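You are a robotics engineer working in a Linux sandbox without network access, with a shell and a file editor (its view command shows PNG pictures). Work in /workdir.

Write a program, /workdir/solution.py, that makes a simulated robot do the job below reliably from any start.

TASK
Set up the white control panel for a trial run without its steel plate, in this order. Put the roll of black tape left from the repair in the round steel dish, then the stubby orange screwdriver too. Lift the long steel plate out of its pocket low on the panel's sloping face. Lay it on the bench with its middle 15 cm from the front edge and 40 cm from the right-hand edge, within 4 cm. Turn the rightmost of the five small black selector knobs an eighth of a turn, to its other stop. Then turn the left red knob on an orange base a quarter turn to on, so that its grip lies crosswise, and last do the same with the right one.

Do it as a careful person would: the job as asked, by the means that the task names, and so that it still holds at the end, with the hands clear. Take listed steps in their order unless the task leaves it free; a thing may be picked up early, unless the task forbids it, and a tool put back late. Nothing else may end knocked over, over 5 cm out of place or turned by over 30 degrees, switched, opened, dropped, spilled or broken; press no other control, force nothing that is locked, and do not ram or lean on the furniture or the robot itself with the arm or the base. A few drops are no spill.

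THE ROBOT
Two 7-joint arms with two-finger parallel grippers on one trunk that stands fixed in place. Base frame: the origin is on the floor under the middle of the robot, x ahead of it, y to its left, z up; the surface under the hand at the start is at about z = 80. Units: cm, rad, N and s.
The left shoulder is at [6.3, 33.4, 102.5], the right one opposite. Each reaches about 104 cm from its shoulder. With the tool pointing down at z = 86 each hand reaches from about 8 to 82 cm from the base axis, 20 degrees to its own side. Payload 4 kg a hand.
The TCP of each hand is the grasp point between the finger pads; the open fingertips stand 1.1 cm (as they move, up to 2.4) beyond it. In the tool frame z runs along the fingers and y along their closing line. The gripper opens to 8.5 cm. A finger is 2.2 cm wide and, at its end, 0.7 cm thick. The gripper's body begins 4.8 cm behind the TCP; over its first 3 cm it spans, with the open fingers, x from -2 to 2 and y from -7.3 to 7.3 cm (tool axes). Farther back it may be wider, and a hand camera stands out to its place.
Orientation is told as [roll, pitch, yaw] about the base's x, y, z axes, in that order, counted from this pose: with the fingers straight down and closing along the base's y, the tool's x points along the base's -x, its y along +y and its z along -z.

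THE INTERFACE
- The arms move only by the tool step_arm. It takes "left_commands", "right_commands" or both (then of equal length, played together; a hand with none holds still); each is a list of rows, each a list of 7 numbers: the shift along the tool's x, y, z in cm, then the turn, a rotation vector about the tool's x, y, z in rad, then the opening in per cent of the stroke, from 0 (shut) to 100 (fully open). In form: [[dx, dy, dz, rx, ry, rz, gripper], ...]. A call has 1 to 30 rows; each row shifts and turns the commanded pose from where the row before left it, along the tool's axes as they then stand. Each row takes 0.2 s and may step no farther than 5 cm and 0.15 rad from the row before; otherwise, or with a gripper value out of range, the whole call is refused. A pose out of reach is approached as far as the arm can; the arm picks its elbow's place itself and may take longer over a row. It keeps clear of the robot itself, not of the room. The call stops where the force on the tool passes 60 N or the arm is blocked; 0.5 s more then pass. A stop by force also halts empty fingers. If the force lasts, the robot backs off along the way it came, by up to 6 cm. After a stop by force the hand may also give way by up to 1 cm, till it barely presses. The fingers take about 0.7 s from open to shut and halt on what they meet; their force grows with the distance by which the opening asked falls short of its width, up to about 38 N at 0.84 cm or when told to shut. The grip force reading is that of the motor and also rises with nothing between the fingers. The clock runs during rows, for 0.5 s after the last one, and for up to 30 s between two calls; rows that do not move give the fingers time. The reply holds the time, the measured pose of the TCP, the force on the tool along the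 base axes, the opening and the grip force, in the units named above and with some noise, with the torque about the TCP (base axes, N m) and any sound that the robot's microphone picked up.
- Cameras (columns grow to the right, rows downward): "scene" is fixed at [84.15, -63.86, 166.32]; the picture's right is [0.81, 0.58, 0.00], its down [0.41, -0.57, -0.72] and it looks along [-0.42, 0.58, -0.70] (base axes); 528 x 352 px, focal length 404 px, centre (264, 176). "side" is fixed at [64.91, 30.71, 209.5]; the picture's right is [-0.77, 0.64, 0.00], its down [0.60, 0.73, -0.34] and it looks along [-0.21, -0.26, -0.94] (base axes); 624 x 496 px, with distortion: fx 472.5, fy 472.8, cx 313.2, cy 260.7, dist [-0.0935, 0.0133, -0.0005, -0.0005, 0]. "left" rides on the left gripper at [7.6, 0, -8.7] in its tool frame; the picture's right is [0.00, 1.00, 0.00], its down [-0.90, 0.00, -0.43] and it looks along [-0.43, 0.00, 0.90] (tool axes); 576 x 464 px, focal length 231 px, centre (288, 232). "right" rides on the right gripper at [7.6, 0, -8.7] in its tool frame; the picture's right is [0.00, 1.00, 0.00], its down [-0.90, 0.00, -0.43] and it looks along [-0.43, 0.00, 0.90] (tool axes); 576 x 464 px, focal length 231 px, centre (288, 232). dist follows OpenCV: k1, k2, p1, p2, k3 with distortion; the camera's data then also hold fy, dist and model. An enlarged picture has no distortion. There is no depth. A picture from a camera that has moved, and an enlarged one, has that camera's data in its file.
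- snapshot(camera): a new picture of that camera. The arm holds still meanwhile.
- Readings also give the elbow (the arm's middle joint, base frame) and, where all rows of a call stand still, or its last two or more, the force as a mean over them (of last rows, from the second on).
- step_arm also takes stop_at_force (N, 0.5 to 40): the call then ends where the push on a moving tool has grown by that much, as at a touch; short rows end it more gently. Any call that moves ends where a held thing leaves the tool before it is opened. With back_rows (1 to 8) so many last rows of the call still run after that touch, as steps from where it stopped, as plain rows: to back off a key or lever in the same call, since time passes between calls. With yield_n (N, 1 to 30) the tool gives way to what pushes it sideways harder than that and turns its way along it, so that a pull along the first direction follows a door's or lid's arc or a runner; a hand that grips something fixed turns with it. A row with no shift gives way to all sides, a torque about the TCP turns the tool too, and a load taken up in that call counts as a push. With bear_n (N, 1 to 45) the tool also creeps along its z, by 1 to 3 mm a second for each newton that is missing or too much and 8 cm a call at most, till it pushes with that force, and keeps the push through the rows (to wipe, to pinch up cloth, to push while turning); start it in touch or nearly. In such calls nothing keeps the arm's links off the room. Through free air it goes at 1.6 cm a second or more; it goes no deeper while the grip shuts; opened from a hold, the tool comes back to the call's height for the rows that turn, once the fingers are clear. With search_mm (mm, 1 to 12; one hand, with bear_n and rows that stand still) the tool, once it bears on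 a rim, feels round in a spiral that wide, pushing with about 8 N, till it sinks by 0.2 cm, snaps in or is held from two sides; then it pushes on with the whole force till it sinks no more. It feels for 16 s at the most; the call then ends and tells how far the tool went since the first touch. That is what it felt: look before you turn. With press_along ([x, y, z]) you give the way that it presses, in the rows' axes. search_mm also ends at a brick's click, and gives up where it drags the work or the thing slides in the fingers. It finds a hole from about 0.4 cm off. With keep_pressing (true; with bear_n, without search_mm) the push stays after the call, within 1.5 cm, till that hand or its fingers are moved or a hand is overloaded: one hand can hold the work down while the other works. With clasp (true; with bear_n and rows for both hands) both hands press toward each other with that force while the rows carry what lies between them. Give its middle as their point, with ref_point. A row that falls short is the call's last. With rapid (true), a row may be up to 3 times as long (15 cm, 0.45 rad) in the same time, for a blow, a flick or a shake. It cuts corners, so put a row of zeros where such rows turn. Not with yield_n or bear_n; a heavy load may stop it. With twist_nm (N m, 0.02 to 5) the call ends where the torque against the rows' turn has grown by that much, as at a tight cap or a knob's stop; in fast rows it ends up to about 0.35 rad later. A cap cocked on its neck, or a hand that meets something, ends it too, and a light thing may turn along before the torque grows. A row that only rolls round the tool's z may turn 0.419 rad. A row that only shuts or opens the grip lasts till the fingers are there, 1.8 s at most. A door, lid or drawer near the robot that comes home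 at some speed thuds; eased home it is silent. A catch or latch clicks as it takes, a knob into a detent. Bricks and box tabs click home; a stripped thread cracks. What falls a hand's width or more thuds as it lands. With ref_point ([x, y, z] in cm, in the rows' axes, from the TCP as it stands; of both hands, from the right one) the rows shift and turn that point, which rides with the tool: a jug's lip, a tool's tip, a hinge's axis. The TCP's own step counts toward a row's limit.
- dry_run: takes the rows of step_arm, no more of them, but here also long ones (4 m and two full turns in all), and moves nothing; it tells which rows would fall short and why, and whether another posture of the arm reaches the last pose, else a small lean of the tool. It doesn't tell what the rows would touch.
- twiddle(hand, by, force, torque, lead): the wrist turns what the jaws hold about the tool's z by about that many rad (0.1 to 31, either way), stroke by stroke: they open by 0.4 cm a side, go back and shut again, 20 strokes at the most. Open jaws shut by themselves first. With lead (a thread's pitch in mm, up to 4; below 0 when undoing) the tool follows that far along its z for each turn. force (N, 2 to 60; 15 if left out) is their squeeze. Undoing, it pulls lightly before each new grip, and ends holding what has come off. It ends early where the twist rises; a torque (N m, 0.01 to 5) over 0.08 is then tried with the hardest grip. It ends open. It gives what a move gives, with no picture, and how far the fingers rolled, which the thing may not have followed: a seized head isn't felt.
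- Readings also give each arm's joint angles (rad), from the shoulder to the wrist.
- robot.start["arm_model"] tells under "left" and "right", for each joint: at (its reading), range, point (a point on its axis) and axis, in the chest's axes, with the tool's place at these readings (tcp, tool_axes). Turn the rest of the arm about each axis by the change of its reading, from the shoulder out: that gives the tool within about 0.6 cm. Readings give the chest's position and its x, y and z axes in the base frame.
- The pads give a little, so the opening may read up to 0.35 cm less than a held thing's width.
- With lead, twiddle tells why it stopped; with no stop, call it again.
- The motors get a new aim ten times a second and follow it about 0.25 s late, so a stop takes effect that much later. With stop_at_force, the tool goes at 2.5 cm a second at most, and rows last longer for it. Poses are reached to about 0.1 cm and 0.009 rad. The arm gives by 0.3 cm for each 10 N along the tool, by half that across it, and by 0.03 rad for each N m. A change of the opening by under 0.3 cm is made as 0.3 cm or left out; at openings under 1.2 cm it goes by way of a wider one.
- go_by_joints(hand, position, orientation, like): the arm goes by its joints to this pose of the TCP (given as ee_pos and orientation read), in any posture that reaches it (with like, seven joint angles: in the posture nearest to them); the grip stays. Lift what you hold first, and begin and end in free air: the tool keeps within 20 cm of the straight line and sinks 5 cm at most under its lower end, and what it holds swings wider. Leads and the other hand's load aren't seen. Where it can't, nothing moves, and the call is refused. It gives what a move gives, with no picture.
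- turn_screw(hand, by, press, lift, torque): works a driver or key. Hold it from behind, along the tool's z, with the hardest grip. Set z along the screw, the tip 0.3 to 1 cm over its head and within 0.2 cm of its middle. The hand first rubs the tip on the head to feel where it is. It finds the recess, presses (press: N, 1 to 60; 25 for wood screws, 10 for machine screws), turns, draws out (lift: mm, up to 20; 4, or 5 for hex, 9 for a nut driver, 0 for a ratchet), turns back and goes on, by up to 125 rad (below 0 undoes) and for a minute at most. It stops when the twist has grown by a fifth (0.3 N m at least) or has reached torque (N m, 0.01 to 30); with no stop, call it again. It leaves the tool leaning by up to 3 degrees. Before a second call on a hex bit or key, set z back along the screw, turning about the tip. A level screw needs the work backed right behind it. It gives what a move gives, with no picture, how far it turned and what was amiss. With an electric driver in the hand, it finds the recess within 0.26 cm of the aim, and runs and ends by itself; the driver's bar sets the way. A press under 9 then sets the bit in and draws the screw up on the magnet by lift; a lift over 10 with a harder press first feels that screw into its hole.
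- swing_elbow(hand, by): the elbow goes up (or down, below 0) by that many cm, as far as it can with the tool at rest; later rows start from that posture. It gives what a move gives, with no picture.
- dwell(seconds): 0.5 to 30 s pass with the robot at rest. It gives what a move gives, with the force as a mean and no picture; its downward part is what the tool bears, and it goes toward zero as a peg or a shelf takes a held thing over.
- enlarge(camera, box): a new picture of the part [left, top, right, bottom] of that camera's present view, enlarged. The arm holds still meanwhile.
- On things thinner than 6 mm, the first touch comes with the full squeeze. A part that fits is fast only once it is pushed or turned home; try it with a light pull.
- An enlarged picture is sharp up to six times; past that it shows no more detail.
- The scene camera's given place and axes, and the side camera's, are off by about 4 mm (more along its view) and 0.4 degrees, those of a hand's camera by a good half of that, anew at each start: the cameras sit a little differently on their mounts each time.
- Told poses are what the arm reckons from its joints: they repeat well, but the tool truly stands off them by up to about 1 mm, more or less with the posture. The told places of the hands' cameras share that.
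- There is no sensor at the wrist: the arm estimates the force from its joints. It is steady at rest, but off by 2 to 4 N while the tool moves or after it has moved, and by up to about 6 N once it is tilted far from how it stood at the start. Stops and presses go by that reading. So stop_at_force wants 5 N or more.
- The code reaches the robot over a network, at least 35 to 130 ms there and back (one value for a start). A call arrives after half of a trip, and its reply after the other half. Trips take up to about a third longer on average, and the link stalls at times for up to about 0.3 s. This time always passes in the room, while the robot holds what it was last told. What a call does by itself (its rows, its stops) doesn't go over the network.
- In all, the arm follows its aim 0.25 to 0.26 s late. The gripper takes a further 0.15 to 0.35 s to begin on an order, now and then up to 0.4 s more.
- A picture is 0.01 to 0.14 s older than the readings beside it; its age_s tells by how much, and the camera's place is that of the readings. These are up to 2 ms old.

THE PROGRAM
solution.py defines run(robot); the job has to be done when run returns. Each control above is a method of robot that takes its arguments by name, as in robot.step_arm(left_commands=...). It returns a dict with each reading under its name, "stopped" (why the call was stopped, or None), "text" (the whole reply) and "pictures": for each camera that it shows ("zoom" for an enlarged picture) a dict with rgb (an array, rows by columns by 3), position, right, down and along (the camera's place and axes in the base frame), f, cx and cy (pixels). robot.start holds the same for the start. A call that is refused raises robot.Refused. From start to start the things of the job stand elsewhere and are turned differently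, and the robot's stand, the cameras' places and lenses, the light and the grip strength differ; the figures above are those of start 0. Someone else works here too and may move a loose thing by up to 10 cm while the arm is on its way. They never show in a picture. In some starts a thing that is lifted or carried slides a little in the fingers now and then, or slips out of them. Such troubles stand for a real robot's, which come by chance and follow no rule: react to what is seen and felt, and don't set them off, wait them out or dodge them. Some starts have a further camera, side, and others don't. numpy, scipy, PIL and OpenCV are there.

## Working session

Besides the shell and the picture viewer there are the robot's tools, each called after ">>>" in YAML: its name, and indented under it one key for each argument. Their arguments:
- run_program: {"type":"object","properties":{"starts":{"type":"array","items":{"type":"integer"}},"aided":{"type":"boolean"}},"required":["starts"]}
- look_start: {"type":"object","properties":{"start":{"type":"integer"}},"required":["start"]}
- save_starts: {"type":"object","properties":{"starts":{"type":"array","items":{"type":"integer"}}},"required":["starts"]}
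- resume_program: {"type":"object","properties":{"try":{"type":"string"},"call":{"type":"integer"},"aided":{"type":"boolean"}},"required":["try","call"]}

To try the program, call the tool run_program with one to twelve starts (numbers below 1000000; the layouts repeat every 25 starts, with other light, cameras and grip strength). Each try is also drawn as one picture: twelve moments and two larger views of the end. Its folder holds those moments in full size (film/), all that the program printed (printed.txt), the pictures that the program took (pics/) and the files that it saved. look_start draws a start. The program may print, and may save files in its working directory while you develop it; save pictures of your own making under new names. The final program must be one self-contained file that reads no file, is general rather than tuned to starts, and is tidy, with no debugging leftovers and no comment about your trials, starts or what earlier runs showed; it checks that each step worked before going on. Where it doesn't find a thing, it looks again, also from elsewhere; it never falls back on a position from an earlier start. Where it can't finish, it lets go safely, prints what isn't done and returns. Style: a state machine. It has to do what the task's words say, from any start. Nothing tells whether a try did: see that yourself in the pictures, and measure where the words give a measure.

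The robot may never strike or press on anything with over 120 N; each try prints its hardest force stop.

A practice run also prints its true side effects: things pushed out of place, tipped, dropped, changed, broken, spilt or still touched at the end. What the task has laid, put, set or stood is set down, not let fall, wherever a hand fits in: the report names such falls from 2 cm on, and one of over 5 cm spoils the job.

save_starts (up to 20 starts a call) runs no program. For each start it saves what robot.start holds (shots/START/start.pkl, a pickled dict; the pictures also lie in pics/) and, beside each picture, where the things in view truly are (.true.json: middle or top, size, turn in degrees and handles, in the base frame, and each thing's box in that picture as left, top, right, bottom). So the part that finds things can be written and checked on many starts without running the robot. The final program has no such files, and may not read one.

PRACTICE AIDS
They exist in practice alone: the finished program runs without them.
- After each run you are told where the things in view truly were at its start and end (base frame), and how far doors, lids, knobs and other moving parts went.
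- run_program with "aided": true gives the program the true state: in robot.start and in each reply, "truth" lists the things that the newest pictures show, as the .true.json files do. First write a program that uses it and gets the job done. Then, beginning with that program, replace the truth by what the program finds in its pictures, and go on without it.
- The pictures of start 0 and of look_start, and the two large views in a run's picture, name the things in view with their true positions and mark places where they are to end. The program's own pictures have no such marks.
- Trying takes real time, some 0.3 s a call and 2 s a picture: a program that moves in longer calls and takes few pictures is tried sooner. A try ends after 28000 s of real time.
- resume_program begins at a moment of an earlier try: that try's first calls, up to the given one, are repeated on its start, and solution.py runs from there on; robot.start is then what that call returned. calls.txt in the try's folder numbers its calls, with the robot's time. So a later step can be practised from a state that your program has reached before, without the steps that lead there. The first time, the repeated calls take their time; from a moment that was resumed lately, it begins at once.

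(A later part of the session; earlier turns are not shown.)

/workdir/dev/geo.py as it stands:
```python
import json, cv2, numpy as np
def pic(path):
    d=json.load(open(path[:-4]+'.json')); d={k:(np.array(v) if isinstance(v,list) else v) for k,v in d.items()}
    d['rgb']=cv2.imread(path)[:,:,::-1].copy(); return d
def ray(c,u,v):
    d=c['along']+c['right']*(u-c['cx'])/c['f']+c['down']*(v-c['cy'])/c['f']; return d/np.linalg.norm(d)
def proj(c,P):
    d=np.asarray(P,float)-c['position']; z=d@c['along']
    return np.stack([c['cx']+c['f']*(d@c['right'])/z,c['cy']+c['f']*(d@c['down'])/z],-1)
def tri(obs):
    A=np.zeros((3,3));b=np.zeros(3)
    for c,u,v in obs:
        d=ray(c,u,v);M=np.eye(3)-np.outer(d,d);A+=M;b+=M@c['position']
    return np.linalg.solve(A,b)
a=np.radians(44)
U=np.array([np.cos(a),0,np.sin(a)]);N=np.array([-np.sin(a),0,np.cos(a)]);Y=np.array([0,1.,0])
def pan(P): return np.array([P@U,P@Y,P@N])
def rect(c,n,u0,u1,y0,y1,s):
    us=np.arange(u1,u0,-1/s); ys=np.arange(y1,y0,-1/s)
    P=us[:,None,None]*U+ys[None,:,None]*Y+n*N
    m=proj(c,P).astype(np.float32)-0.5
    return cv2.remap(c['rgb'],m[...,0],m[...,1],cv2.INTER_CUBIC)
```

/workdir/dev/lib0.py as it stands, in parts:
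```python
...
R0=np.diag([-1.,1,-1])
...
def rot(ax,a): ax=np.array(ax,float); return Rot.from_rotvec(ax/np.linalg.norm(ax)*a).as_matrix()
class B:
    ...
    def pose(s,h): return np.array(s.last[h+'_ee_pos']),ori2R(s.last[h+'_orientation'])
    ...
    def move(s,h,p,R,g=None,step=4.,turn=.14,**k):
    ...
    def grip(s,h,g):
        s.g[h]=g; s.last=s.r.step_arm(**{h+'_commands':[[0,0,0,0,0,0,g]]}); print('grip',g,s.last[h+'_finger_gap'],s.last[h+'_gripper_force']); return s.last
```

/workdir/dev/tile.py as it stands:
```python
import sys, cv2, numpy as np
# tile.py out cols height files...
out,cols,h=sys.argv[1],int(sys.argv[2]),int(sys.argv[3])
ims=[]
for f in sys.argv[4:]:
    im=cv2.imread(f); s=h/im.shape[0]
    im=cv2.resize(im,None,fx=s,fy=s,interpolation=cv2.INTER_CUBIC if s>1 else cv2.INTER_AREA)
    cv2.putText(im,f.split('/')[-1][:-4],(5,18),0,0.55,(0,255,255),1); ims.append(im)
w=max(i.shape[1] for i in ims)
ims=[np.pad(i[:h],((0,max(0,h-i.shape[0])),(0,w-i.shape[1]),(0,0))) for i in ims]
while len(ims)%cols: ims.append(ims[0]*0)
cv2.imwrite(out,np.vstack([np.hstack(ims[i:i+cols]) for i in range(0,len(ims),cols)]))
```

View /tmp/m1.png

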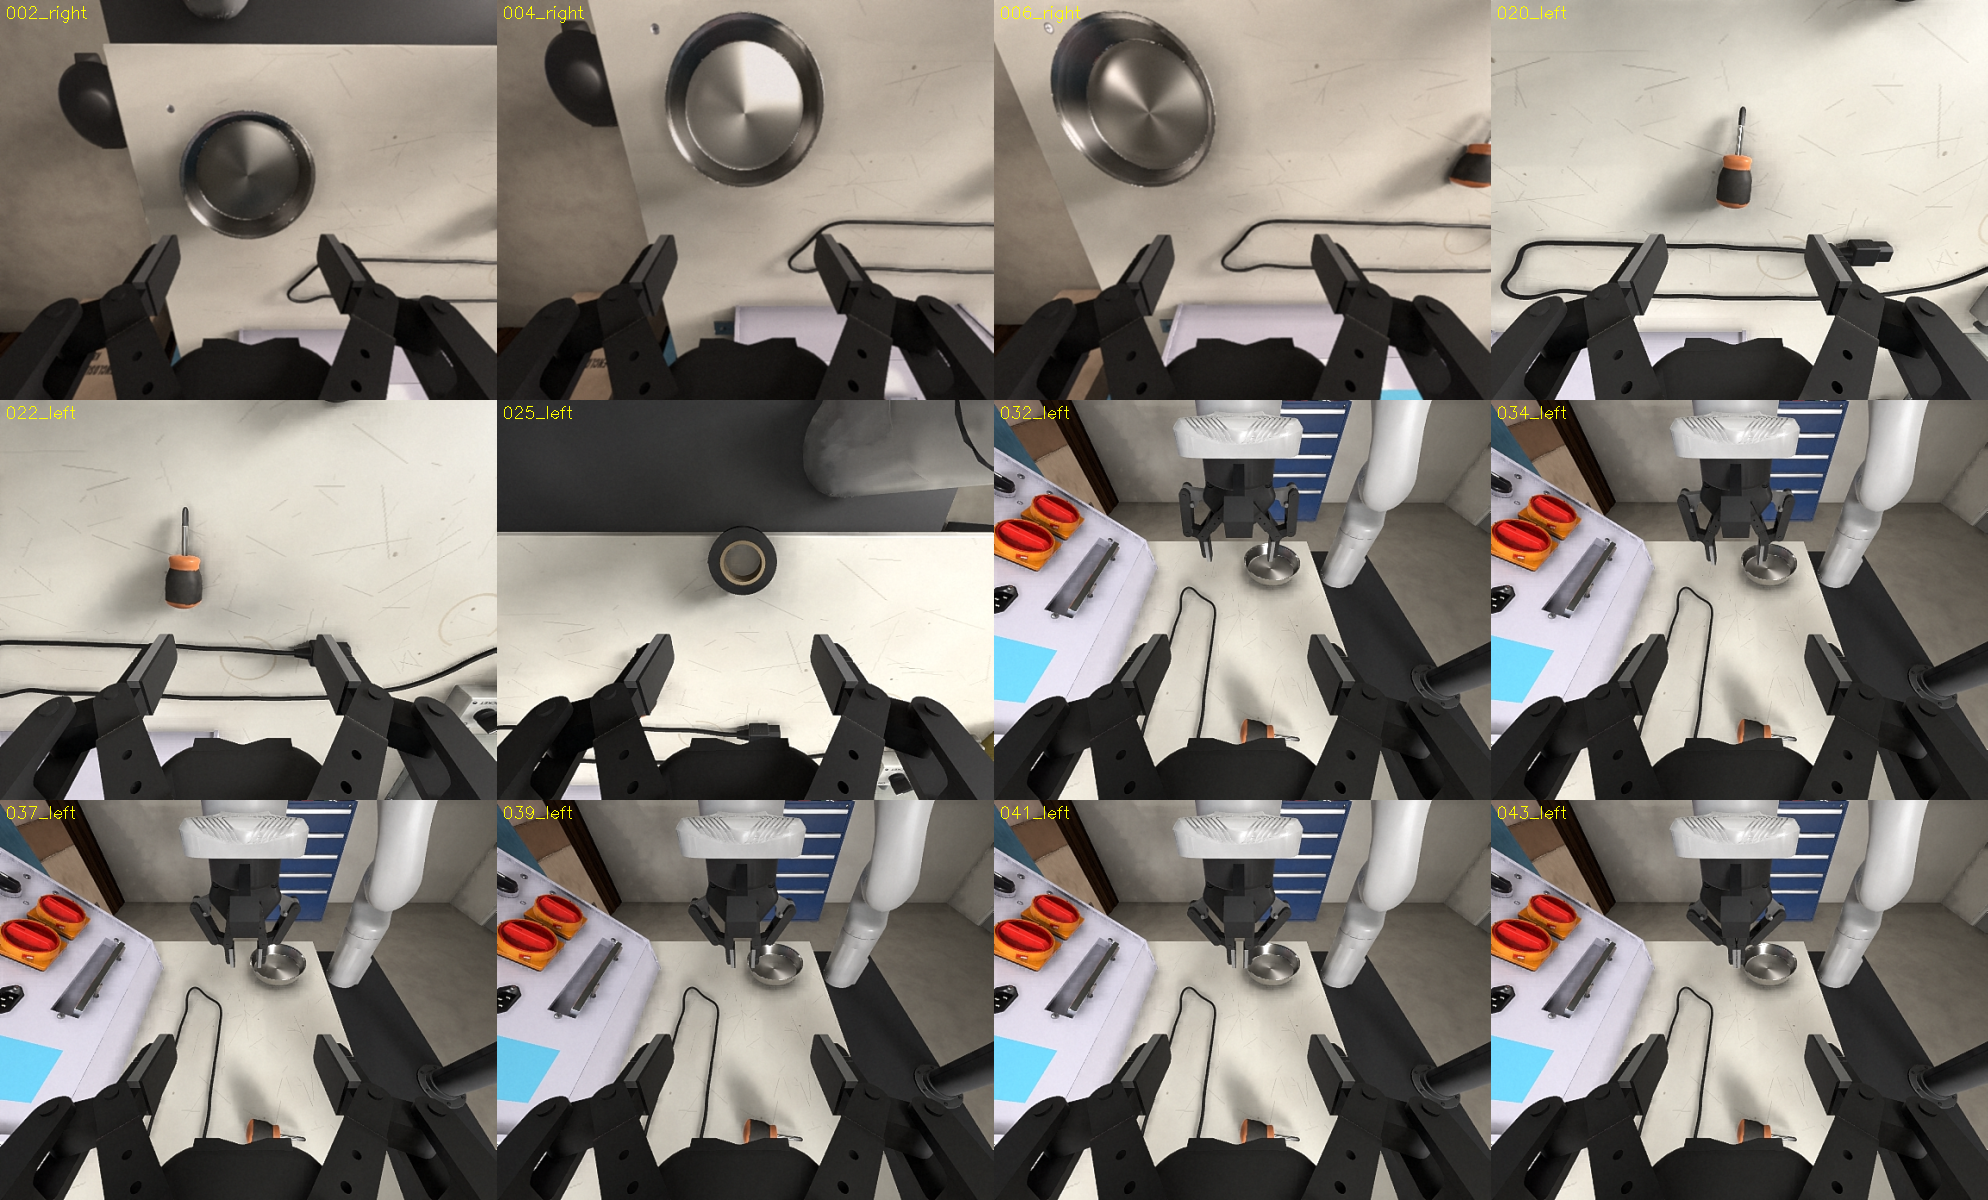

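```bash
cd /workdir/dev; cat >> geo.py <<'E'
def grid(c,O,A,B,ra,rb,s,label=''):
    a=np.arange(ra[0],ra[1],1/s); b=np.arange(rb[0],rb[1],1/s)
    P=np.array(O,float)+a[None,:,None]*np.array(A,float)+b[:,None,None]*np.array(B,float)
    m=proj(c,P).astype(np.float32)-0.5
    im=cv2.remap(c['rgb'],m[...,0],m[...,1],cv2.INTER_CUBIC)[:,:,::-1].copy()
    for j in range(rb[0],rb[1]+1):
        r=int((j-rb[0])*s); cv2.putText(im,str(j),(2,r+4),0,0.35,(0,255,255),1)
        for i in range(ra[0],ra[1]+1): cv2.circle(im,(int((i-ra[0])*s),r),1,(0,255,0),-1)
    for i in range(ra[0],ra[1]+1): cv2.putText(im,str(i),(int((i-ra[0])*s)-6,10),0,0.35,(0,255,255),1)
    cv2.putText(im,label,(30,30),0,0.6,(255,255,0),2)
    return im
E
python3 -c "
from geo import *
P='../runs/004_start0/pics/'
X=[1,0,0];Yv=[0,1,0]
r=(-8,8);s=32
a=[grid(pic(P+'004_right.png'),[27.5,-29.3,84.2],Yv,X,r,r,s,'rim'),grid(pic(P+'004_right.png'),[27.5,-29.3,80.15],Yv,X,r,r,s,'floor'),grid(pic(P+'020_left.png'),[31.3,9.3,81.65],Yv,X,r,r,s,'sd'),grid(pic(P+'025_left.png'),[16.2,22.2,81.9],Yv,X,r,r,s,'tape')]
b=[]
for f in ['032','034','037','041']:
    c=pic(P+f+'_left.png'); c['rgb']=(255*(c['rgb']/255)**0.5).astype(np.uint8)
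    b.append(grid(c,[35.96,-11.93,99.98],X,[0,0,-1],r,(-12,4),s,f))
cv2.imwrite('/tmp/m1.png',np.vstack([np.hstack(a),np.hstack(b)]))
"
```

```text
(no output)
```

View /tmp/m1.png

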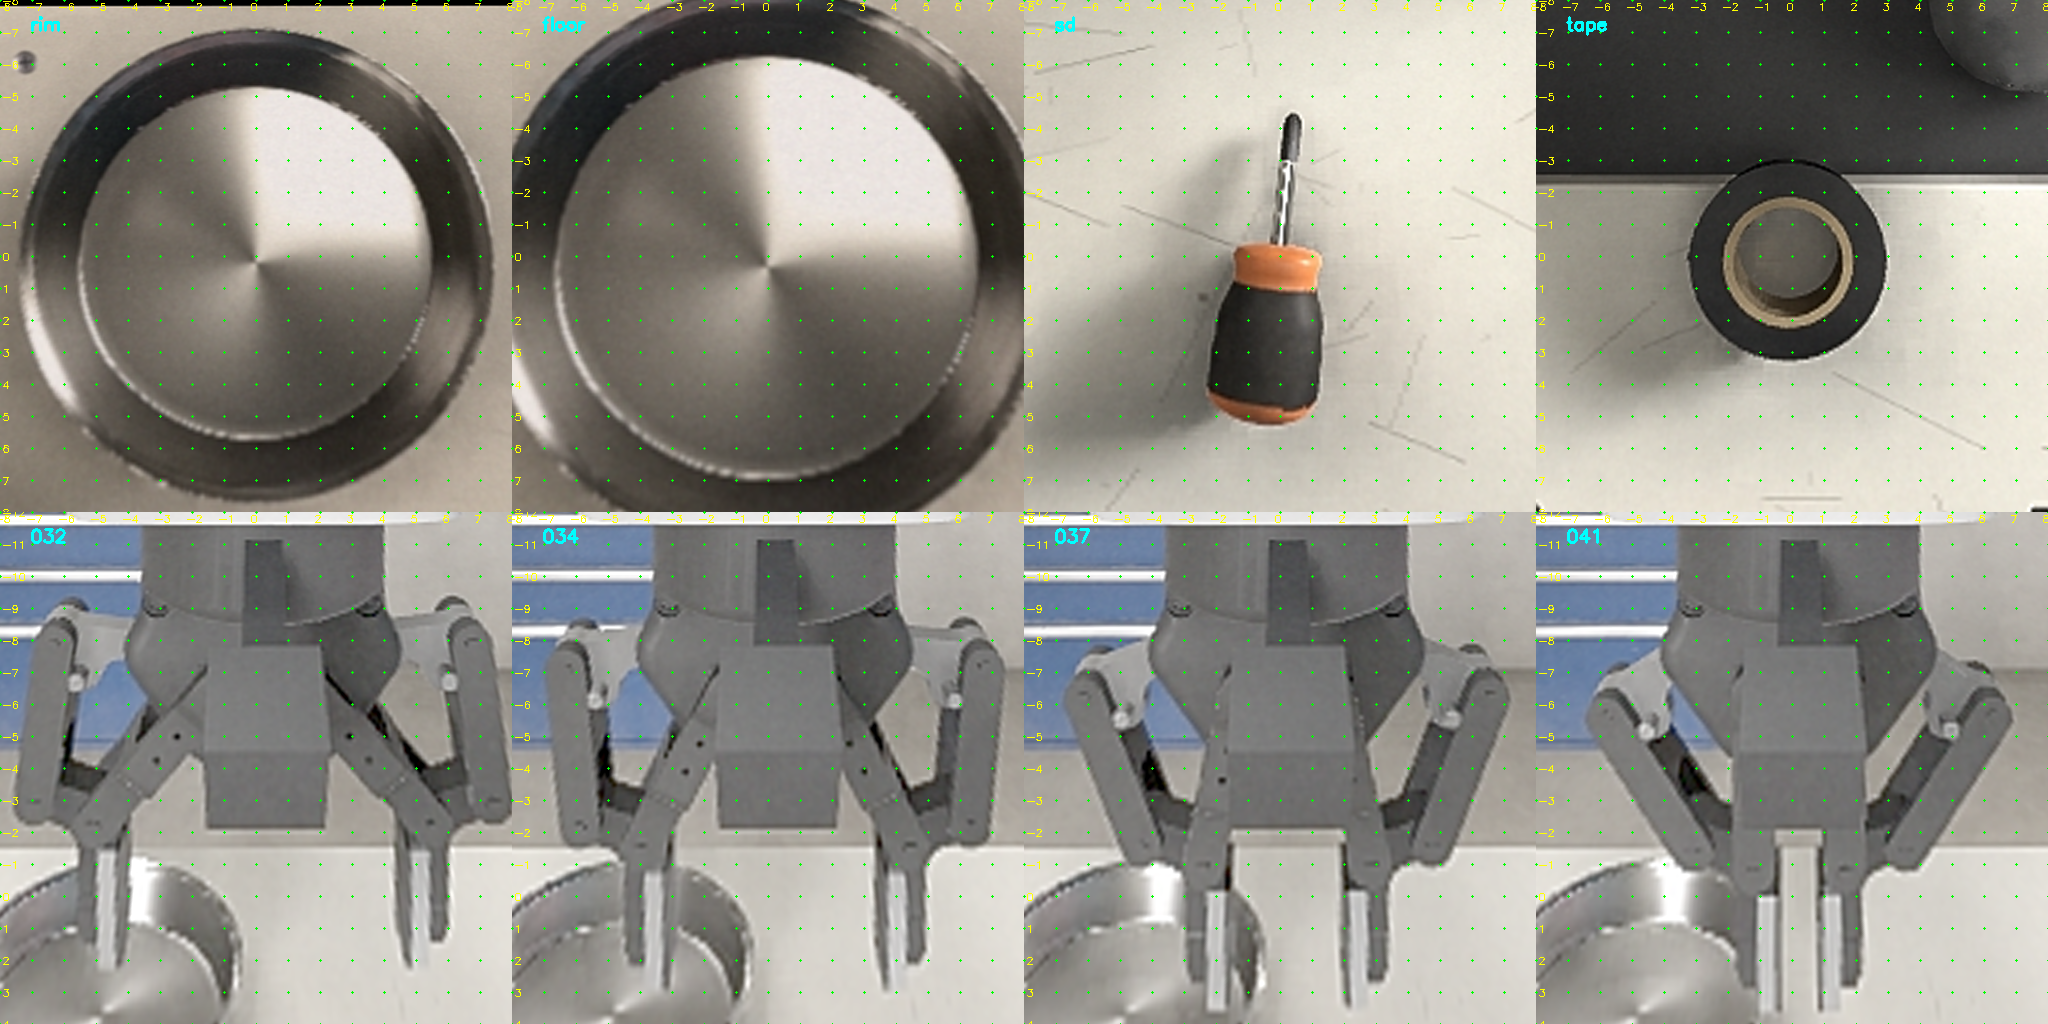

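```bash
cd /workdir; cat dev/lib0.py > solution.py; cat >> solution.py <<'E'
def run(robot):
    b=B(robot)
    T={t['name']:t for t in robot.start['truth']}
    pl=np.array(T['steel armature plate']['centre'])
    Z=lambda a: rot([0,0,1],a)@R0
    Rp=rot([0,1,0],-np.radians(44))@R0
    n=-Rp[:,2]; up=-Rp[:,0]
    S=lambda a: Rp@rot([0,0,1],a)
    def info(tag):
        L=b.last; p=np.array(L['right_ee_pos'])
        print('   ',tag,'u,n=',round(p@up,2),round(p@n,2),'tq',L['right_torque'],'F',L['right_ft_force'],'gf',L['right_gripper_force'],'gap',L['right_finger_gap'],[l for l in L['text'].split('\n') if not l.startswith(('left','right_','chest','time','truth'))])
    b.move('left',[28,30,118],Z(np.pi/2))
    print(robot.dry_run(right_commands=[[0,0,0,0,0,-2,100]])['text'][:600])
    print(robot.dry_run(right_commands=[[-70,0,0,0,0,0,100],[70,0,0,0,0,0,100]])['text'][:600])
    print(robot.dry_run(right_commands=[[10,-10,44,0,0,0,100]])['text'][:600])
    print(robot.dry_run(right_commands=[[0,0,0,0,0,4,100]])['text'][:600])
    b.move('right',pl+n*14,S(np.pi/2),g=40); robot.snapshot(camera='right')
    b.move('right',pl+n*5.5,S(np.pi/2)); robot.snapshot(camera='right')
    b.move('right',pl+n*1.5,S(np.pi/2),step=.3,stop_at_force=6); info('touch')
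    p,R=b.pose('right')
    b.move('right',p+n*.4,S(np.pi/2)); b.grip('right',0); info('grip'); robot.snapshot(camera='right')
    p,R=b.pose('right')
    b.move('right',p+n*3,S(np.pi/2),step=.5); info('lift')
    b.move('right',p+n*8,S(np.pi/2),step=1); info('lift'); robot.snapshot(camera='right'); robot.enlarge(camera='scene',box=[220,170,370,270])
    goal=np.array([29,-4,80.])
    b.move('right',[47,-10,97],Z(-np.pi/2),step=2,turn=.1); info('c')
    th=np.radians(45)
    RL=rot([0,1,0],th)@Z(-np.pi/2); t=RL[:,2]; print(t)
    edge=goal+[-1.9,0,0.4]
    b.move('right',edge-t*4.3+[0,0,4],RL,step=2,turn=.1); info('c'); robot.snapshot(camera='right'); robot.enlarge(camera='scene',box=[170,130,320,230])
    b.move('right',edge-t*4.3+[0,0,-1],RL,step=.2,stop_at_force=6); info('down')
    b.move('left',[30,22,100],rot([1,0,0],-np.radians(30))@Z(np.pi/2)); robot.snapshot(camera='left')
    for g in (20,28,36):
        b.grip('right',g); info('open'); robot.enlarge(camera='left',box=[188,100,388,260])
    p,R=b.pose('right')
    for d in (1,2,3,4):
        b.move('right',p+[d,0,0.1*d],RL,step=.3); info('back'); robot.enlarge(camera='left',box=[188,100,388,260])
    b.move('right',p+[8,0,12],RL); 
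    b.move('left',[28,30,118],Z(np.pi/2))
    b.move('right',[45,-15,115],Z(-np.pi/2))
    for name,top,ang,op in (('fifth selector knob',24.9,45,26),('left isolator knob',25.8,90,26),('right isolator knob',25.8,90,26)):
        c=np.array(T[name]['pivot']); c=c+n*(top-c@n)
        b.move('right',c+n*10,S(np.pi/2),g=op)
        b.move('right',c+n*6,S(np.pi)); robot.snapshot(camera='right')
        b.move('right',c+n*3,S(np.pi))
        b.move('right',c-n*0.5,S(np.pi),step=.3,stop_at_force=6); info('touch')
        p,R=b.pose('right'); q=c+n*max(1.1,(p-c)@n+.3)
        b.move('right',q,S(np.pi)); b.grip('right',0); info('grip'); robot.snapshot(camera='right')
        for a in np.arange(15,ang+11,15 if ang==90 else 5):
            b.move('right',q,S(np.pi+np.radians(a))); info('turn %d'%a)
        b.move('right',q,S(np.pi+np.radians(ang+6))); info('over')
        b.move('right',q,S(np.pi+np.radians(ang))); info('back')
        b.grip('right',op); info('open')
        b.move('right',c+n*6,S(np.pi+np.radians(ang))); robot.snapshot(camera='right')
        b.move('right',c+n*10,S(np.pi))
    robot.snapshot(camera='right');robot.snapshot(camera='scene')
E
```

```text
(no output)
```

>>> run_program:
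  starts: [0]
  aided: true

```text
start 0: the program ran to its end; ended at 118 s after 106 calls; force stops 0; side effects: none; picture: runs/005_start0/film.png
truly, at the start (base frame, cm): insulating tape middle [16.2, 22.2, 80.9], turned -2.0 degrees; steel parts dish middle [27.5, -29.3, 82.1], turned 139.0 degrees; stubby screwdriver middle [31.3, 9.3, 81.6], turned 174.0 degrees; steel armature plate middle [63.6, -15.1, 92.0], turned -90.0 degrees; bench front strip top [27.0, 12.0, 80.0], turned -90.0 degrees; fifth selector knob middle [75.0, -23.2, 105.3], turned to 0.0 degrees (shut 0.0, open 45.0); left isolator knob middle [69.0, -14.3, 100.6], turned to 0.0 degrees (shut 0.0, open 90.0); right isolator knob middle [69.1, -22.6, 100.6], turned to 0.0 degrees (shut 0.0, open 90.0); first selector knob middle [75.0, 3.6, 105.3], turned to 0.0 degrees (shut 0.0, open 45.0); mains lead middle [46.9, 11.6, 80.5]; second selector knob middle [75.0, -3.1, 105.3], turned to 0.0 degrees (shut 0.0, open 45.0); third selector knob middle [75.0, -9.8, 105.3], turned to 0.0 degrees (shut 0.0, open 45.0); mains lead connector middle [42.8, 24.4, 81.0], turned 0.0 degrees; first breaker switch middle [80.2, 4.4, 109.5], turned to -0.0 degrees (shut 0.0, open 76.0); second breaker switch middle [80.2, 2.6, 109.5], turned to -0.0 degrees (shut 0.0, open 76.0); third breaker switch middle [80.2, 0.8, 109.5], turned to -0.0 degrees (shut 0.0, open 76.0)
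truly, at the end (base frame, cm): insulating tape middle [16.2, 22.2, 80.9], turned -2.0 degrees; steel parts dish middle [27.5, -29.3, 82.1], turned 139.0 degrees; stubby screwdriver middle [31.3, 9.3, 81.6], turned 174.0 degrees; steel armature plate middle [28.3, -4.0, 80.5], turned -90.0 degrees; bench front strip top [27.0, 12.0, 80.0], turned -90.0 degrees; fifth selector knob middle [75.0, -23.2, 105.3], turned to 45.0 degrees (shut 0.0, open 45.0); left isolator knob middle [69.0, -14.3, 100.5], turned to 90.0 degrees (shut 0.0, open 90.0); right isolator knob middle [69.1, -22.6, 100.6], turned to 90.0 degrees (shut 0.0, open 90.0); fourth selector knob middle [75.0, -16.5, 105.3], turned to 0.0 degrees (shut 0.0, open 45.0); third selector knob middle [75.0, -9.8, 105.3], turned to 0.0 degrees (shut 0.0, open 45.0); earth leakage switch middle [80.2, -17.5, 109.5], turned to -0.0 degrees (shut 0.0, open 76.0); twelfth breaker switch middle [80.2, -15.4, 109.5], turned to -0.0 degrees (shut 0.0, open 76.0); eleventh breaker switch middle [80.2, -13.6, 109.5], turned to -0.0 degrees (shut 0.0, open 76.0); tenth breaker switch middle [80.2, -11.8, 109.5], turned to -0.0 degrees (shut 0.0, open 76.0); orange earth leakage test button middle [82.8, -17.4, 111.6], slid to -0.0 (shut 0.0, open 0.2); supply changeover knob middle [71.0, -32.1, 90.5], turned to -45.0 degrees (shut -45.0, open 45.0)
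truly, parts that move: fifth selector knob turns from 0 (shut) to 45 (open) degrees: 0 at the start, -0.1 to 45 on the way, 45 at the end; left isolator knob turns from 0 (shut) to 90 (open) degrees: 0 at the start, 0 to 90 on the way, 90 at the end; right isolator knob turns from 0 (shut) to 90 (open) degrees: 0 at the start, 0 to 90 on the way, 90 at the end; first selector knob turns from 0 (shut) to 45 (open) degrees: 0 at the start, 0 to 0 on the way, 0 at the end; second selector knob turns from 0 (shut) to 45 (open) degrees: 0 at the start, 0 to 0 on the way, 0 at the end; third selector knob turns from 0 (shut) to 45 (open) degrees: 0 at the start, 0 to 0 on the way, 0 at the end; first breaker switch turns from 0 (shut) to 76 (open) degrees: -0 at the start, -0 to -0 on the way, -0 at the end; second breaker switch turns from 0 (shut) to 76 (open) degrees: -0 at the start, -0 to -0 on the way, -0 at the end
.29 -22.6  102.38] err [-0.04  0.11 -0.04] [-0.002  0.    -0.001] stop None F [0.7, 4.0, -2.8] q [0.834, 0.433, 0.812, 1.815, -0.641, 0.293, -0.435] gap 1.6
    turn 45 u,n= 119.47 26.9 tq [0.12, -0.13, 0.5] F [0.7, 4.0, -2.8] gf 37.9 gap 1.6 ["right joints allow a turn about the tool's z of: [3.142, -5.061]"]
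move right [ 67.29 -22.6  102.38] err [-0.03  0.12 -0.01] [ 0.002  0.004 -0.009] stop None F [-2.0, 3.6, -3.6] q [0.873, 0.45, 0.876, 1.81, -0.731, 0.326, -0.627] gap 1.57
    turn 60 u,n= 119.49 26.92 tq [0.67, -0.24, 0.65] F [-2.0, 3.6, -3.6] gf 37.9 gap 1.57 ["right joints allow a turn about the tool's z of: [2.793, -5.236]"]
move right [ 67.29 -22.6  102.38] err [-0.02  0.13  0.01] [0.001 0.002 0.001] stop None F [-2.3, 5.6, -4.1] q [0.906, 0.468, 0.932, 1.813, -0.813, 0.344, -0.806] gap 1.57
    turn 75 u,n= 119.52 26.92 tq [0.61, -0.13, 0.36] F [-2.3, 5.6, -4.1] gf 37.7 gap 1.57 ["right joints allow a turn about the tool's z of: [2.618, -5.585]"]
move right [ 67.29 -22.6  102.38] err [-0.03  0.12  0.02] [-0.002  0.004  0.004] stop None F [-2.4, 6.3, -2.6] q [0.939, 0.485, 0.988, 1.817, -0.897, 0.361, -0.995] gap 1.57
    turn 90 u,n= 119.52 26.94 tq [0.33, -0.07, 0.46] F [-2.4, 6.3, -2.6] gf 38.0 gap 1.57 ["right joints allow a turn about the tool's z of: [2.269, -5.76]", 'heard: click']
move right [ 67.29 -22.6  102.38] err [-0.06  0.11  0.06] [ 0.001 -0.004  0.038] stop None F [-3.4, 7.0, -1.7] q [0.96, 0.497, 1.021, 1.813, -0.908, 0.379, -1.065] gap 1.67
    over u,n= 119.52 26.99 tq [-0.41, -0.33, 1.38] F [-3.4, 7.0, -1.7] gf 37.3 gap 1.67 ["right joints allow a turn about the tool's z of: [2.269, -5.934]"]
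move right [ 67.29 -22.6  102.38] err [-0.07  0.05  0.09] [-0.002  0.009 -0.025] stop None F [-4.7, 7.8, -0.3] q [0.932, 0.48, 0.984, 1.819, -0.909, 0.365, -1.007] gap 1.57
    back u,n= 119.54 27.02 tq [0.11, -0.01, 0.94] F [-4.7, 7.8, -0.3] gf 37.8 gap 1.57 ["right joints allow a turn about the tool's z of: [2.269, -5.934]"]
grip 26 2.16 0.1
    open u,n= 119.54 27.03 tq [0.27, -0.24, 0.09] F [-1.3, -0.7, -0.9] gf 0.1 gap 2.16 ["right joints allow a turn about the tool's z of: [2.269, -5.934]"]
move right [ 63.89 -22.6  105.9 ] err [ 0.26 -0.7   0.12] [-0.007 -0.017 -0.018] stop None F [-1.1, -1.2, 0.3] q [1.143, 0.417, 1.208, 1.854, -0.749, 0.419, -1.14] gap 2.16
move right [ 61.11 -22.6  108.78] err [ 0.04 -0.12 -0.12] [ 0.    -0.002 -0.003] stop None F [0.0, -0.4, -1.8] q [1.101, 0.209, 0.974, 1.868, -0.075, 0.394, -0.152] gap 2.16
```

```bash
cd /workdir/runs/005_start0; sed -e "s/\"right joints allow[^\"]*\"//" -e 's/ stop None//' -e 's/ q \[[^]]*\]//' printed.txt | awk '/^move/{sub(/F \[.*/,""); printf "%s", $0; if (getline nx) { if (nx ~ /^    /) print nx; else {print ""; print nx} }; next} {print}' | cut -c1-260 | head -90; cd /workdir/dev; P=../runs/005_start0/pics; python3 tile.py /tmp/m1.png 5 320 $(ls $P/*.png | grep -v /000)
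```

```text
move left [ 28  30 118] err [-0.04  0.02  0.06] [-0.    -0.005  0.003] 
right hand would fall short: row 1 (row 1: joint 6, 7 at its end (1 is at the shoulder); short by 0.2 cm and 1.152 rad; another posture of the arm reaches the last pose)
right hand would fall short: row 1, 2 (row 1: joint 6 at its end (1 is at the shoulder); short by 53.6 cm and 0.017 rad; another posture of the arm reaches the last pose)
right hand would fall short: row 1 (row 1: joint 4, 7 at its end (1 is at the shoulder); short by 7.9 cm and 0.0 rad; no clear posture reaches the last pose from here; it does with the tool turned by [0.0, 0.262, 0.0] rad about the base axes)
every row is in reach
move right [ 53.87 -15.1  102.07] err [ 0.02 -0.04  0.05] [ 0.004  0.004 -0.001] 
move right [ 59.78 -15.1   95.96] err [-0.02  0.12 -0.08] [ 0.    -0.003  0.003] F [-2.5, -0.6, -0.2] gap 3.4
move right [ 62.56 -15.1   93.08] err [-0.77 -0.01  0.64] [-0.002 -0.001  0.001] stop stopped in row 13 (right hand): the force on the tool changed by as much as was asked; the commanded pose now lies on the row's line, as far along as the tool got     touch u
move right [ 61.51 -15.11  94.01] err [ 0.05  0.05 -0.04] [ 0.    -0.003  0.003] 
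grip 0 1.12 37.8
    grip u,n= 109.61 24.86 tq [0.05, -0.38, 0.48] F [-1.3, -1.1, -0.7] gf 37.8 gap 1.12 []
move right [ 59.5  -15.04  96.18] err [ 0.17 -0.13 -0.19] [-0.003 -0.005  0.001]     lift u,n= 109.6 27.6 tq [0.35, -0.1, 0.39] F [5.0, -1.6, -3.3] gf 37.7 gap 1.08 []
move right [ 56.02 -15.04  99.77] err [-0.27  0.02  0.15] [-0.002  0.006 -0.002]     lift u,n= 109.51 33.15 tq [0.33, -0.08, 0.31] F [-1.2, -1.8, -7.1] gf 37.8 gap 1.08 []
move right [ 47 -10  97] err [0.15 0.02 0.  ] [ 0.011 -0.     0.007]     c u,n= 101.3 37.02 tq [-0.19, -0.27, 0.22] F [0.1, -0.4, -7.2] gf 37.7 gap 1.08 []
[-0.70710678  0.         -0.70710678]
move right [30.14 -4.   87.44] err [-0.13  0.09  0.14] [-0.004 -0.002 -0.002]     c u,n= 82.43 42.15 tq [-0.03, -0.26, -0.05] F [-0.3, -0.5, -7.3] gf 38.1 gap 1.08 []
move right [30.14 -4.   82.44] err [-0.18  0.02  1.29] [-0.011 -0.001 -0.002] stop stopped in row 22 (right hand): the force on the tool changed by as much as was asked; the commanded pose now lies on the row's line, as far along as the tool got     down u,n= 
move left [ 30  22 100] err [0.04 0.11 0.02] [-0.001 -0.    -0.002] 
grip 20 1.67 1.5
    open u,n= 79.72 39.38 tq [-0.03, -0.23, -0.1] F [-0.8, -1.0, -2.4] gf 1.5 gap 1.67 []
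grip 28 2.39 1.0
    open u,n= 79.7 39.33 tq [0.05, -0.26, -0.03] F [-1.4, -1.1, -3.0] gf 1.0 gap 2.39 []
grip 36 3.11 1.1
    open u,n= 79.74 39.34 tq [-0.22, -0.31, 0.05] F [-1.2, -0.1, -3.6] gf 1.1 gap 3.11 []
move right [31.03 -3.98 83.79] err [-0.12  0.05  0.  ] [-0.004 -0.004 -0.001]     back u,n= 80.44 38.8 tq [-0.04, -0.37, 0.03] F [-2.1, -0.2, -1.7] gf 0.1 gap 3.11 []
move right [32.03 -3.98 83.89] err [0.04 0.02 0.04] [0.001 0.006 0.001]     back u,n= 81.37 38.1 tq [-0.1, 0.04, 0.0] F [-1.2, -0.2, -2.6] gf 0.0 gap 3.11 []
move right [33.03 -3.98 83.99] err [ 0.01 -0.07  0.  ] [ 0.001  0.006 -0.   ]     back u,n= 82.11 37.47 tq [-0.25, -0.1, 0.18] F [-1.2, -0.4, -0.7] gf 0.0 gap 3.11 []
move right [34.03 -3.98 84.09] err [-0.01  0.05 -0.03] [-0.002 -0.002  0.001]     back u,n= 82.86 36.84 tq [-0.13, -0.21, 0.08] F [-2.1, -0.4, -1.8] gf 0.0 gap 3.11 []
move right [38.03 -3.98 95.69] err [ 0.06 -0.08  0.05] [ 0.    -0.002  0.001] 
move left [ 28  30 118] err [ 0.07 -0.08  0.  ] [-0.    -0.003  0.003] F [-1.7, 2.4, 0.0] gap 8.51
move right [ 45 -15 115] err [-0.09 -0.04  0.01] [ 0.002 -0.002 -0.007] 
move right [ 67.14 -23.2  113.35] err [0.08 0.12 0.01] [-0.007 -0.002  0.008] F [-1.0, -0.4, -0.2] gap 2.2
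move right [ 69.92 -23.2  110.47] err [ 0.01 -0.03 -0.03] [ 0.    -0.001 -0.008] 
move right [ 72.   -23.2  108.32] err [ 0.02 -0.02 -0.09] [-0.002 -0.     0.003] F [-1.3, -1.8, -1.7] gap 2.2
move right [ 74.43 -23.2  105.8 ] err [-1.01 -0.03  1.05] [-0.004 -0.     0.001] stop stopped in row 10 (right hand): the force on the tool changed by as much as was asked; the commanded pose now lies on the row's line, as far along as the tool got     touch u
move right [ 73.21 -23.2  107.06] err [ 0.09  0.03 -0.05] [ 0.006 -0.005  0.001] 
grip 0 0.85 37.9
    grip u,n= 127.08 26.08 tq [0.09, -0.27, 0.32] F [-1.0, 0.2, 0.0] gf 37.9 gap 0.85 []
move right [ 73.21 -23.2  107.06] err [ 0.09  0.04 -0.02] [-0.    -0.005  0.   ]     turn 15 u,n= 127.08 26.08 tq [0.12, -0.63, 0.19] F [2.5, 1.5, -1.2] gf 37.7 gap 0.85 []
move right [ 73.21 -23.2  107.06] err [ 0.09  0.03 -0.02] [-0.004 -0.002 -0.004]     turn 20 u,n= 127.08 26.08 tq [0.25, 0.0, 0.53] F [2.6, 0.4, -1.9] gf 37.5 gap 0.85 []
move right [ 73.21 -23.2  107.06] err [ 0.1   0.03 -0.01] [0.002 0.    0.001]     turn 25 u,n= 127.1 26.08 tq [0.42, 0.05, 0.65] F [5.9, -0.2, -0.9] gf 38.0 gap 0.85 []
move right [ 73.21 -23.2  107.06] err [ 0.09  0.02 -0.01] [ 0.     0.001 -0.002]     turn 30 u,n= 127.09 26.09 tq [0.27, -0.15, 0.24] F [9.3, 2.0, -1.3] gf 37.8 gap 0.85 []
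move right [ 73.21 -23.2  107.06] err [ 0.09  0.02 -0.01] [-0.     0.002  0.004]     turn 35 u,n= 127.09 26.09 tq [0.02, -0.74, 0.13] F [13.0, 2.7, -1.9] gf 38.0 gap 0.85 []
move right [ 73.21 -23.2  107.06] err [ 0.08  0.01 -0.02] [-0.001  0.    -0.002]     turn 40 u,n= 127.08 26.09 tq [0.44, -0.13, 0.42] F [12.4, 2.4, 0.2] gf 38.4 gap 0.85 []
move right [ 73.21 -23.2  107.06] err [ 0.08  0.01 -0.02] [-0.001 -0.     0.002]     turn 45 u,n= 127.08 26.09 tq [0.41, -0.11, 0.57] F [13.7, 2.2, -0.5] gf 37.8 gap 0.85 [, 'heard: click']
move right [ 73.21 -23.2  107.06] err [ 0.07  0.03 -0.02] [ 0.002 -0.001  0.031]     turn 50 u,n= 127.07 26.09 tq [-0.55, -0.66, 0.8] F [14.7, 2.8, -1.0] gf 37.6 gap 0.95 []
move right [ 73.21 -23.2  107.06] err [ 0.02  0.06 -0.01] [ 0.002 -0.001  0.006]     turn 55 u,n= 127.04 26.14 tq [-0.34, -0.86, 1.0] F [18.3, 1.1, -1.9] gf 37.9 gap 1.21 []
move right [ 73.21 -23.2  107.06] err [ 0.02  0.04 -0.  ] [-0.     0.001 -0.014]     over u,n= 127.05 26.14 tq [-0.21, -0.26, 0.89] F [17.7, 1.8, -1.6] gf 37.8 gap 1.08 []
move right [ 73.21 -23.2  107.06] err [0.01 0.03 0.02] [-0.005  0.002 -0.004]     back u,n= 127.05 26.16 tq [-0.09, -0.51, 0.68] F [16.4, 3.7, -2.8] gf 37.9 gap 0.85 []
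grip 26 2.2 0.1
    open u,n= 127.06 26.16 tq [0.31, -0.32, 0.16] F [-0.6, -0.2, -1.3] gf 0.1 gap 2.2 []
move right [ 69.92 -23.2  110.47] err [-0.85 -0.33  0.15] [ 0.004  0.002 -0.02 ] 
move right [ 67.14 -23.2  113.35] err [ 0.08 -0.03  0.05] [ 0.001 -0.002 -0.001] F [-0.7, -2.3, -0.7] gap 2.2
move right [ 61.11 -14.3  108.78] err [0.   0.05 0.  ] [ 0.    -0.003 -0.001] 
move right [ 63.89 -14.3  105.9 ] err [-0.07  0.01 -0.  ] [ 0.002 -0.     0.   ] F [-1.4, -2.9, -0.8] gap 2.2
move right [ 65.97 -14.3  103.74] err [ 0.04 -0.06 -0.01] [0.005 0.002 0.003] 
move right [ 68.4  -14.3  101.23] err [-0.61  0.06  0.71] [0.003 0.002 0.003] stop stopped in row 11 (right hand): the force on the tool changed by as much as was asked; the commanded pose now lies on the row's line, as far along as the tool got F [-1.9, -1.8,
    touch u,n= 119.58 26.24 tq [0.29, -0.35, 0.47] F [-1.9, -1.8, -0.3] gf 0.6 gap 2.23 [, "stopped in row 11 (right hand): the force on the tool changed by as much as was asked; the commanded pose now lies on the row's line, as far along as the tool got"]
move right [ 67.29 -14.3  102.38] err [ 0.01  0.   -0.11] [-0.007 -0.002 -0.005] 
grip 0 1.67 37.8
    grip u,n= 119.48 26.82 tq [0.42, -0.09, 0.46] F [-1.2, -1.9, -0.9] gf 37.8 gap 1.67 []
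move right [ 67.29 -14.3  102.38] err [ 0.01  0.05 -0.09] [ 0.002 -0.001  0.005]     turn 15 u,n= 119.47 26.83 tq [-0.07, -0.03, 0.55] F [1.7, 0.6, -0.5] gf 38.2 gap 1.67 []
move right [ 67.29 -14.3  102.38] err [-0.    0.03 -0.07] [-0.002  0.001  0.008]     turn 30 u,n= 119.47 26.85 tq [0.12, -0.16, 0.41] F [1.2, 1.4, -0.7] gf 38.0 gap 1.64 []
move right [ 67.29 -14.3  102.38] err [-0.    0.04 -0.07] [-0.002  0.001 -0.012]     turn 45 u,n= 119.47 26.85 tq [0.46, -0.04, 0.7] F [1.2, 0.6, -2.2] gf 37.4 gap 1.64 []
move right [ 67.29 -14.3  102.38] err [ 0.03  0.04 -0.03] [ 0.004  0.    -0.001]     turn 60 u,n= 119.52 26.86 tq [0.32, 0.23, 0.03] F [3.1, 2.7, -3.7] gf 37.6 gap 1.64 []
move right [ 67.29 -14.3  102.38] err [ 0.01  0.03 -0.02] [-0.     0.001 -0.003]     turn 75 u,n= 119.52 26.88 tq [0.44, 0.12, 0.52] F [3.5, 3.3, -5.2] gf 37.3 gap 1.6 []
move right [ 67.29 -14.3  102.38] err [-0.    0.02 -0.01] [-0.002  0.004  0.007]     turn 90 u,n= 119.52 26.9 tq [0.35, -0.21, 0.35] F [3.1, 2.6, -5.2] gf 38.1 gap 1.6 [, 'heard: click']
move right [ 67.29 -14.3  102.38] err [-0.08  0.    0.05] [ 0.003 -0.006  0.033]     over u,n= 119.5 26.99 tq [-0.48, -0.11, 0.79] F [1.1, 2.3, -3.3] gf 37.7 gap 1.67 []
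move right [ 67.29 -14.3  102.38] err [-0.11 -0.03  0.08] [ 0.005  0.003 -0.015]     back u,n= 119.5 27.04 tq [0.1, -0.12, 0.88] F [-3.2, 1.5, -2.6] gf 38.0 gap 1.48 []
grip 26 2.29 0.5
    open u,n= 119.81 27.13 tq [0.09, -0.33, 0.37] F [-2.1, -1.2, 0.9] gf 0.5 gap 2.29 []
move right [ 63.89 -14.3  105.9 ] err [-0.06  0.   -0.18] [-0.003  0.004  0.002] 
move right [ 61.11 -14.3  108.78] err [0.07 0.03 0.05] [ 0.007  0.004 -0.003] F [-0.5, -2.3, -0.8] gap 2.23
move right [ 61.11 -22.6  108.78] err [-0.07  0.06 -0.01] [ 0.    -0.002 -0.005] 
move right [ 63.89 -22.6  105.9 ] err [ 0.05 -0.05 -0.06] [0.002 0.004 0.005] F [0.2, -2.8, -0.4] gap 2.23
move right [ 65.97 -22.6  103.74] err [0.02 0.07 0.07] [-0.003 -0.003  0.001] 
move right [ 68.4  -22.6  101.23] err [-0.65  0.02  0.67] [ 0.003 -0.004 -0.005] stop stopped in row 11 (right hand): the force on the tool changed by as much as was asked; the commanded pose now lies on the row's line, as far along as the tool got F [-2.6, -1
    touch u,n= 119.52 26.24 tq [0.4, -0.33, 0.4] F [-2.6, -1.9, 0.8] gf 0.5 gap 2.23 [, "stopped in row 11 (right hand): the force on the tool changed by as much as was asked; the commanded pose now lies on the row's line, as far along as the tool got"]
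move right [ 67.29 -22.6  102.38] err [-0.03 -0.05 -0.09] [0.    0.004 0.005] 
grip 0 1.64 38.3
    grip u,n= 119.43 26.82 tq [0.43, -0.39, 0.26] F [-0.9, 0.5, -1.1] gf 38.3 gap 1.64 []
move right [ 67.29 -22.6  102.38] err [-0.02  0.05 -0.11] [-0.005  0.002  0.009]     turn 15 u,n= 119.43 26.84 tq [0.03, -0.17, 0.57] F [-1.7, 1.9, 0.0] gf 37.5 gap 1.64 []
move right [ 67.29 -22.6  102.38] err [-0.01  0.09 -0.08] [ 0.002  0.003 -0.001]     turn 30 u,n= 119.46 26.85 tq [0.32, 0.1, 0.77] F [0.1, 1.8, -2.0] gf 38.1 gap 1.6 []
move right [ 67.29 -22.6  102.38] err [-0.04  0.11 -0.04] [-0.002  0.    -0.001]     turn 45 u,n= 119.47 26.9 tq [0.12, -0.13, 0.5] F [0.7, 4.0, -2.8] gf 37.9 gap 1.6 []
move right [ 67.29 -22.6  102.38] err [-0.03  0.12 -0.01] [ 0.002  0.004 -0.009]     turn 60 u,n= 119.49 26.92 tq [0.67, -0.24, 0.65] F [-2.0, 3.6, -3.6] gf 37.9 gap 1.57 []
move right [ 67.29 -22.6  102.38] err [-0.02  0.13  0.01] [0.001 0.002 0.001]     turn 75 u,n= 119.52 26.92 tq [0.61, -0.13, 0.36] F [-2.3, 5.6, -4.1] gf 37.7 gap 1.57 []
move right [ 67.29 -22.6  102.38] err [-0.03  0.12  0.02] [-0.002  0.004  0.004]     turn 90 u,n= 119.52 26.94 tq [0.33, -0.07, 0.46] F [-2.4, 6.3, -2.6] gf 38.0 gap 1.57 [, 'heard: click']
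move right [ 67.29 -22.6  102.38] err [-0.06  0.11  0.06] [ 0.001 -0.004  0.038]     over u,n= 119.52 26.99 tq [-0.41, -0.33, 1.38] F [-3.4, 7.0, -1.7] gf 37.3 gap 1.67 []
move right [ 67.29 -22.6  102.38] err [-0.07  0.05  0.09] [-0.002  0.009 -0.025]     back u,n= 119.54 27.02 tq [0.11, -0.01, 0.94] F [-4.7, 7.8, -0.3] gf 37.8 gap 1.57 []
grip 26 2.16 0.1
```

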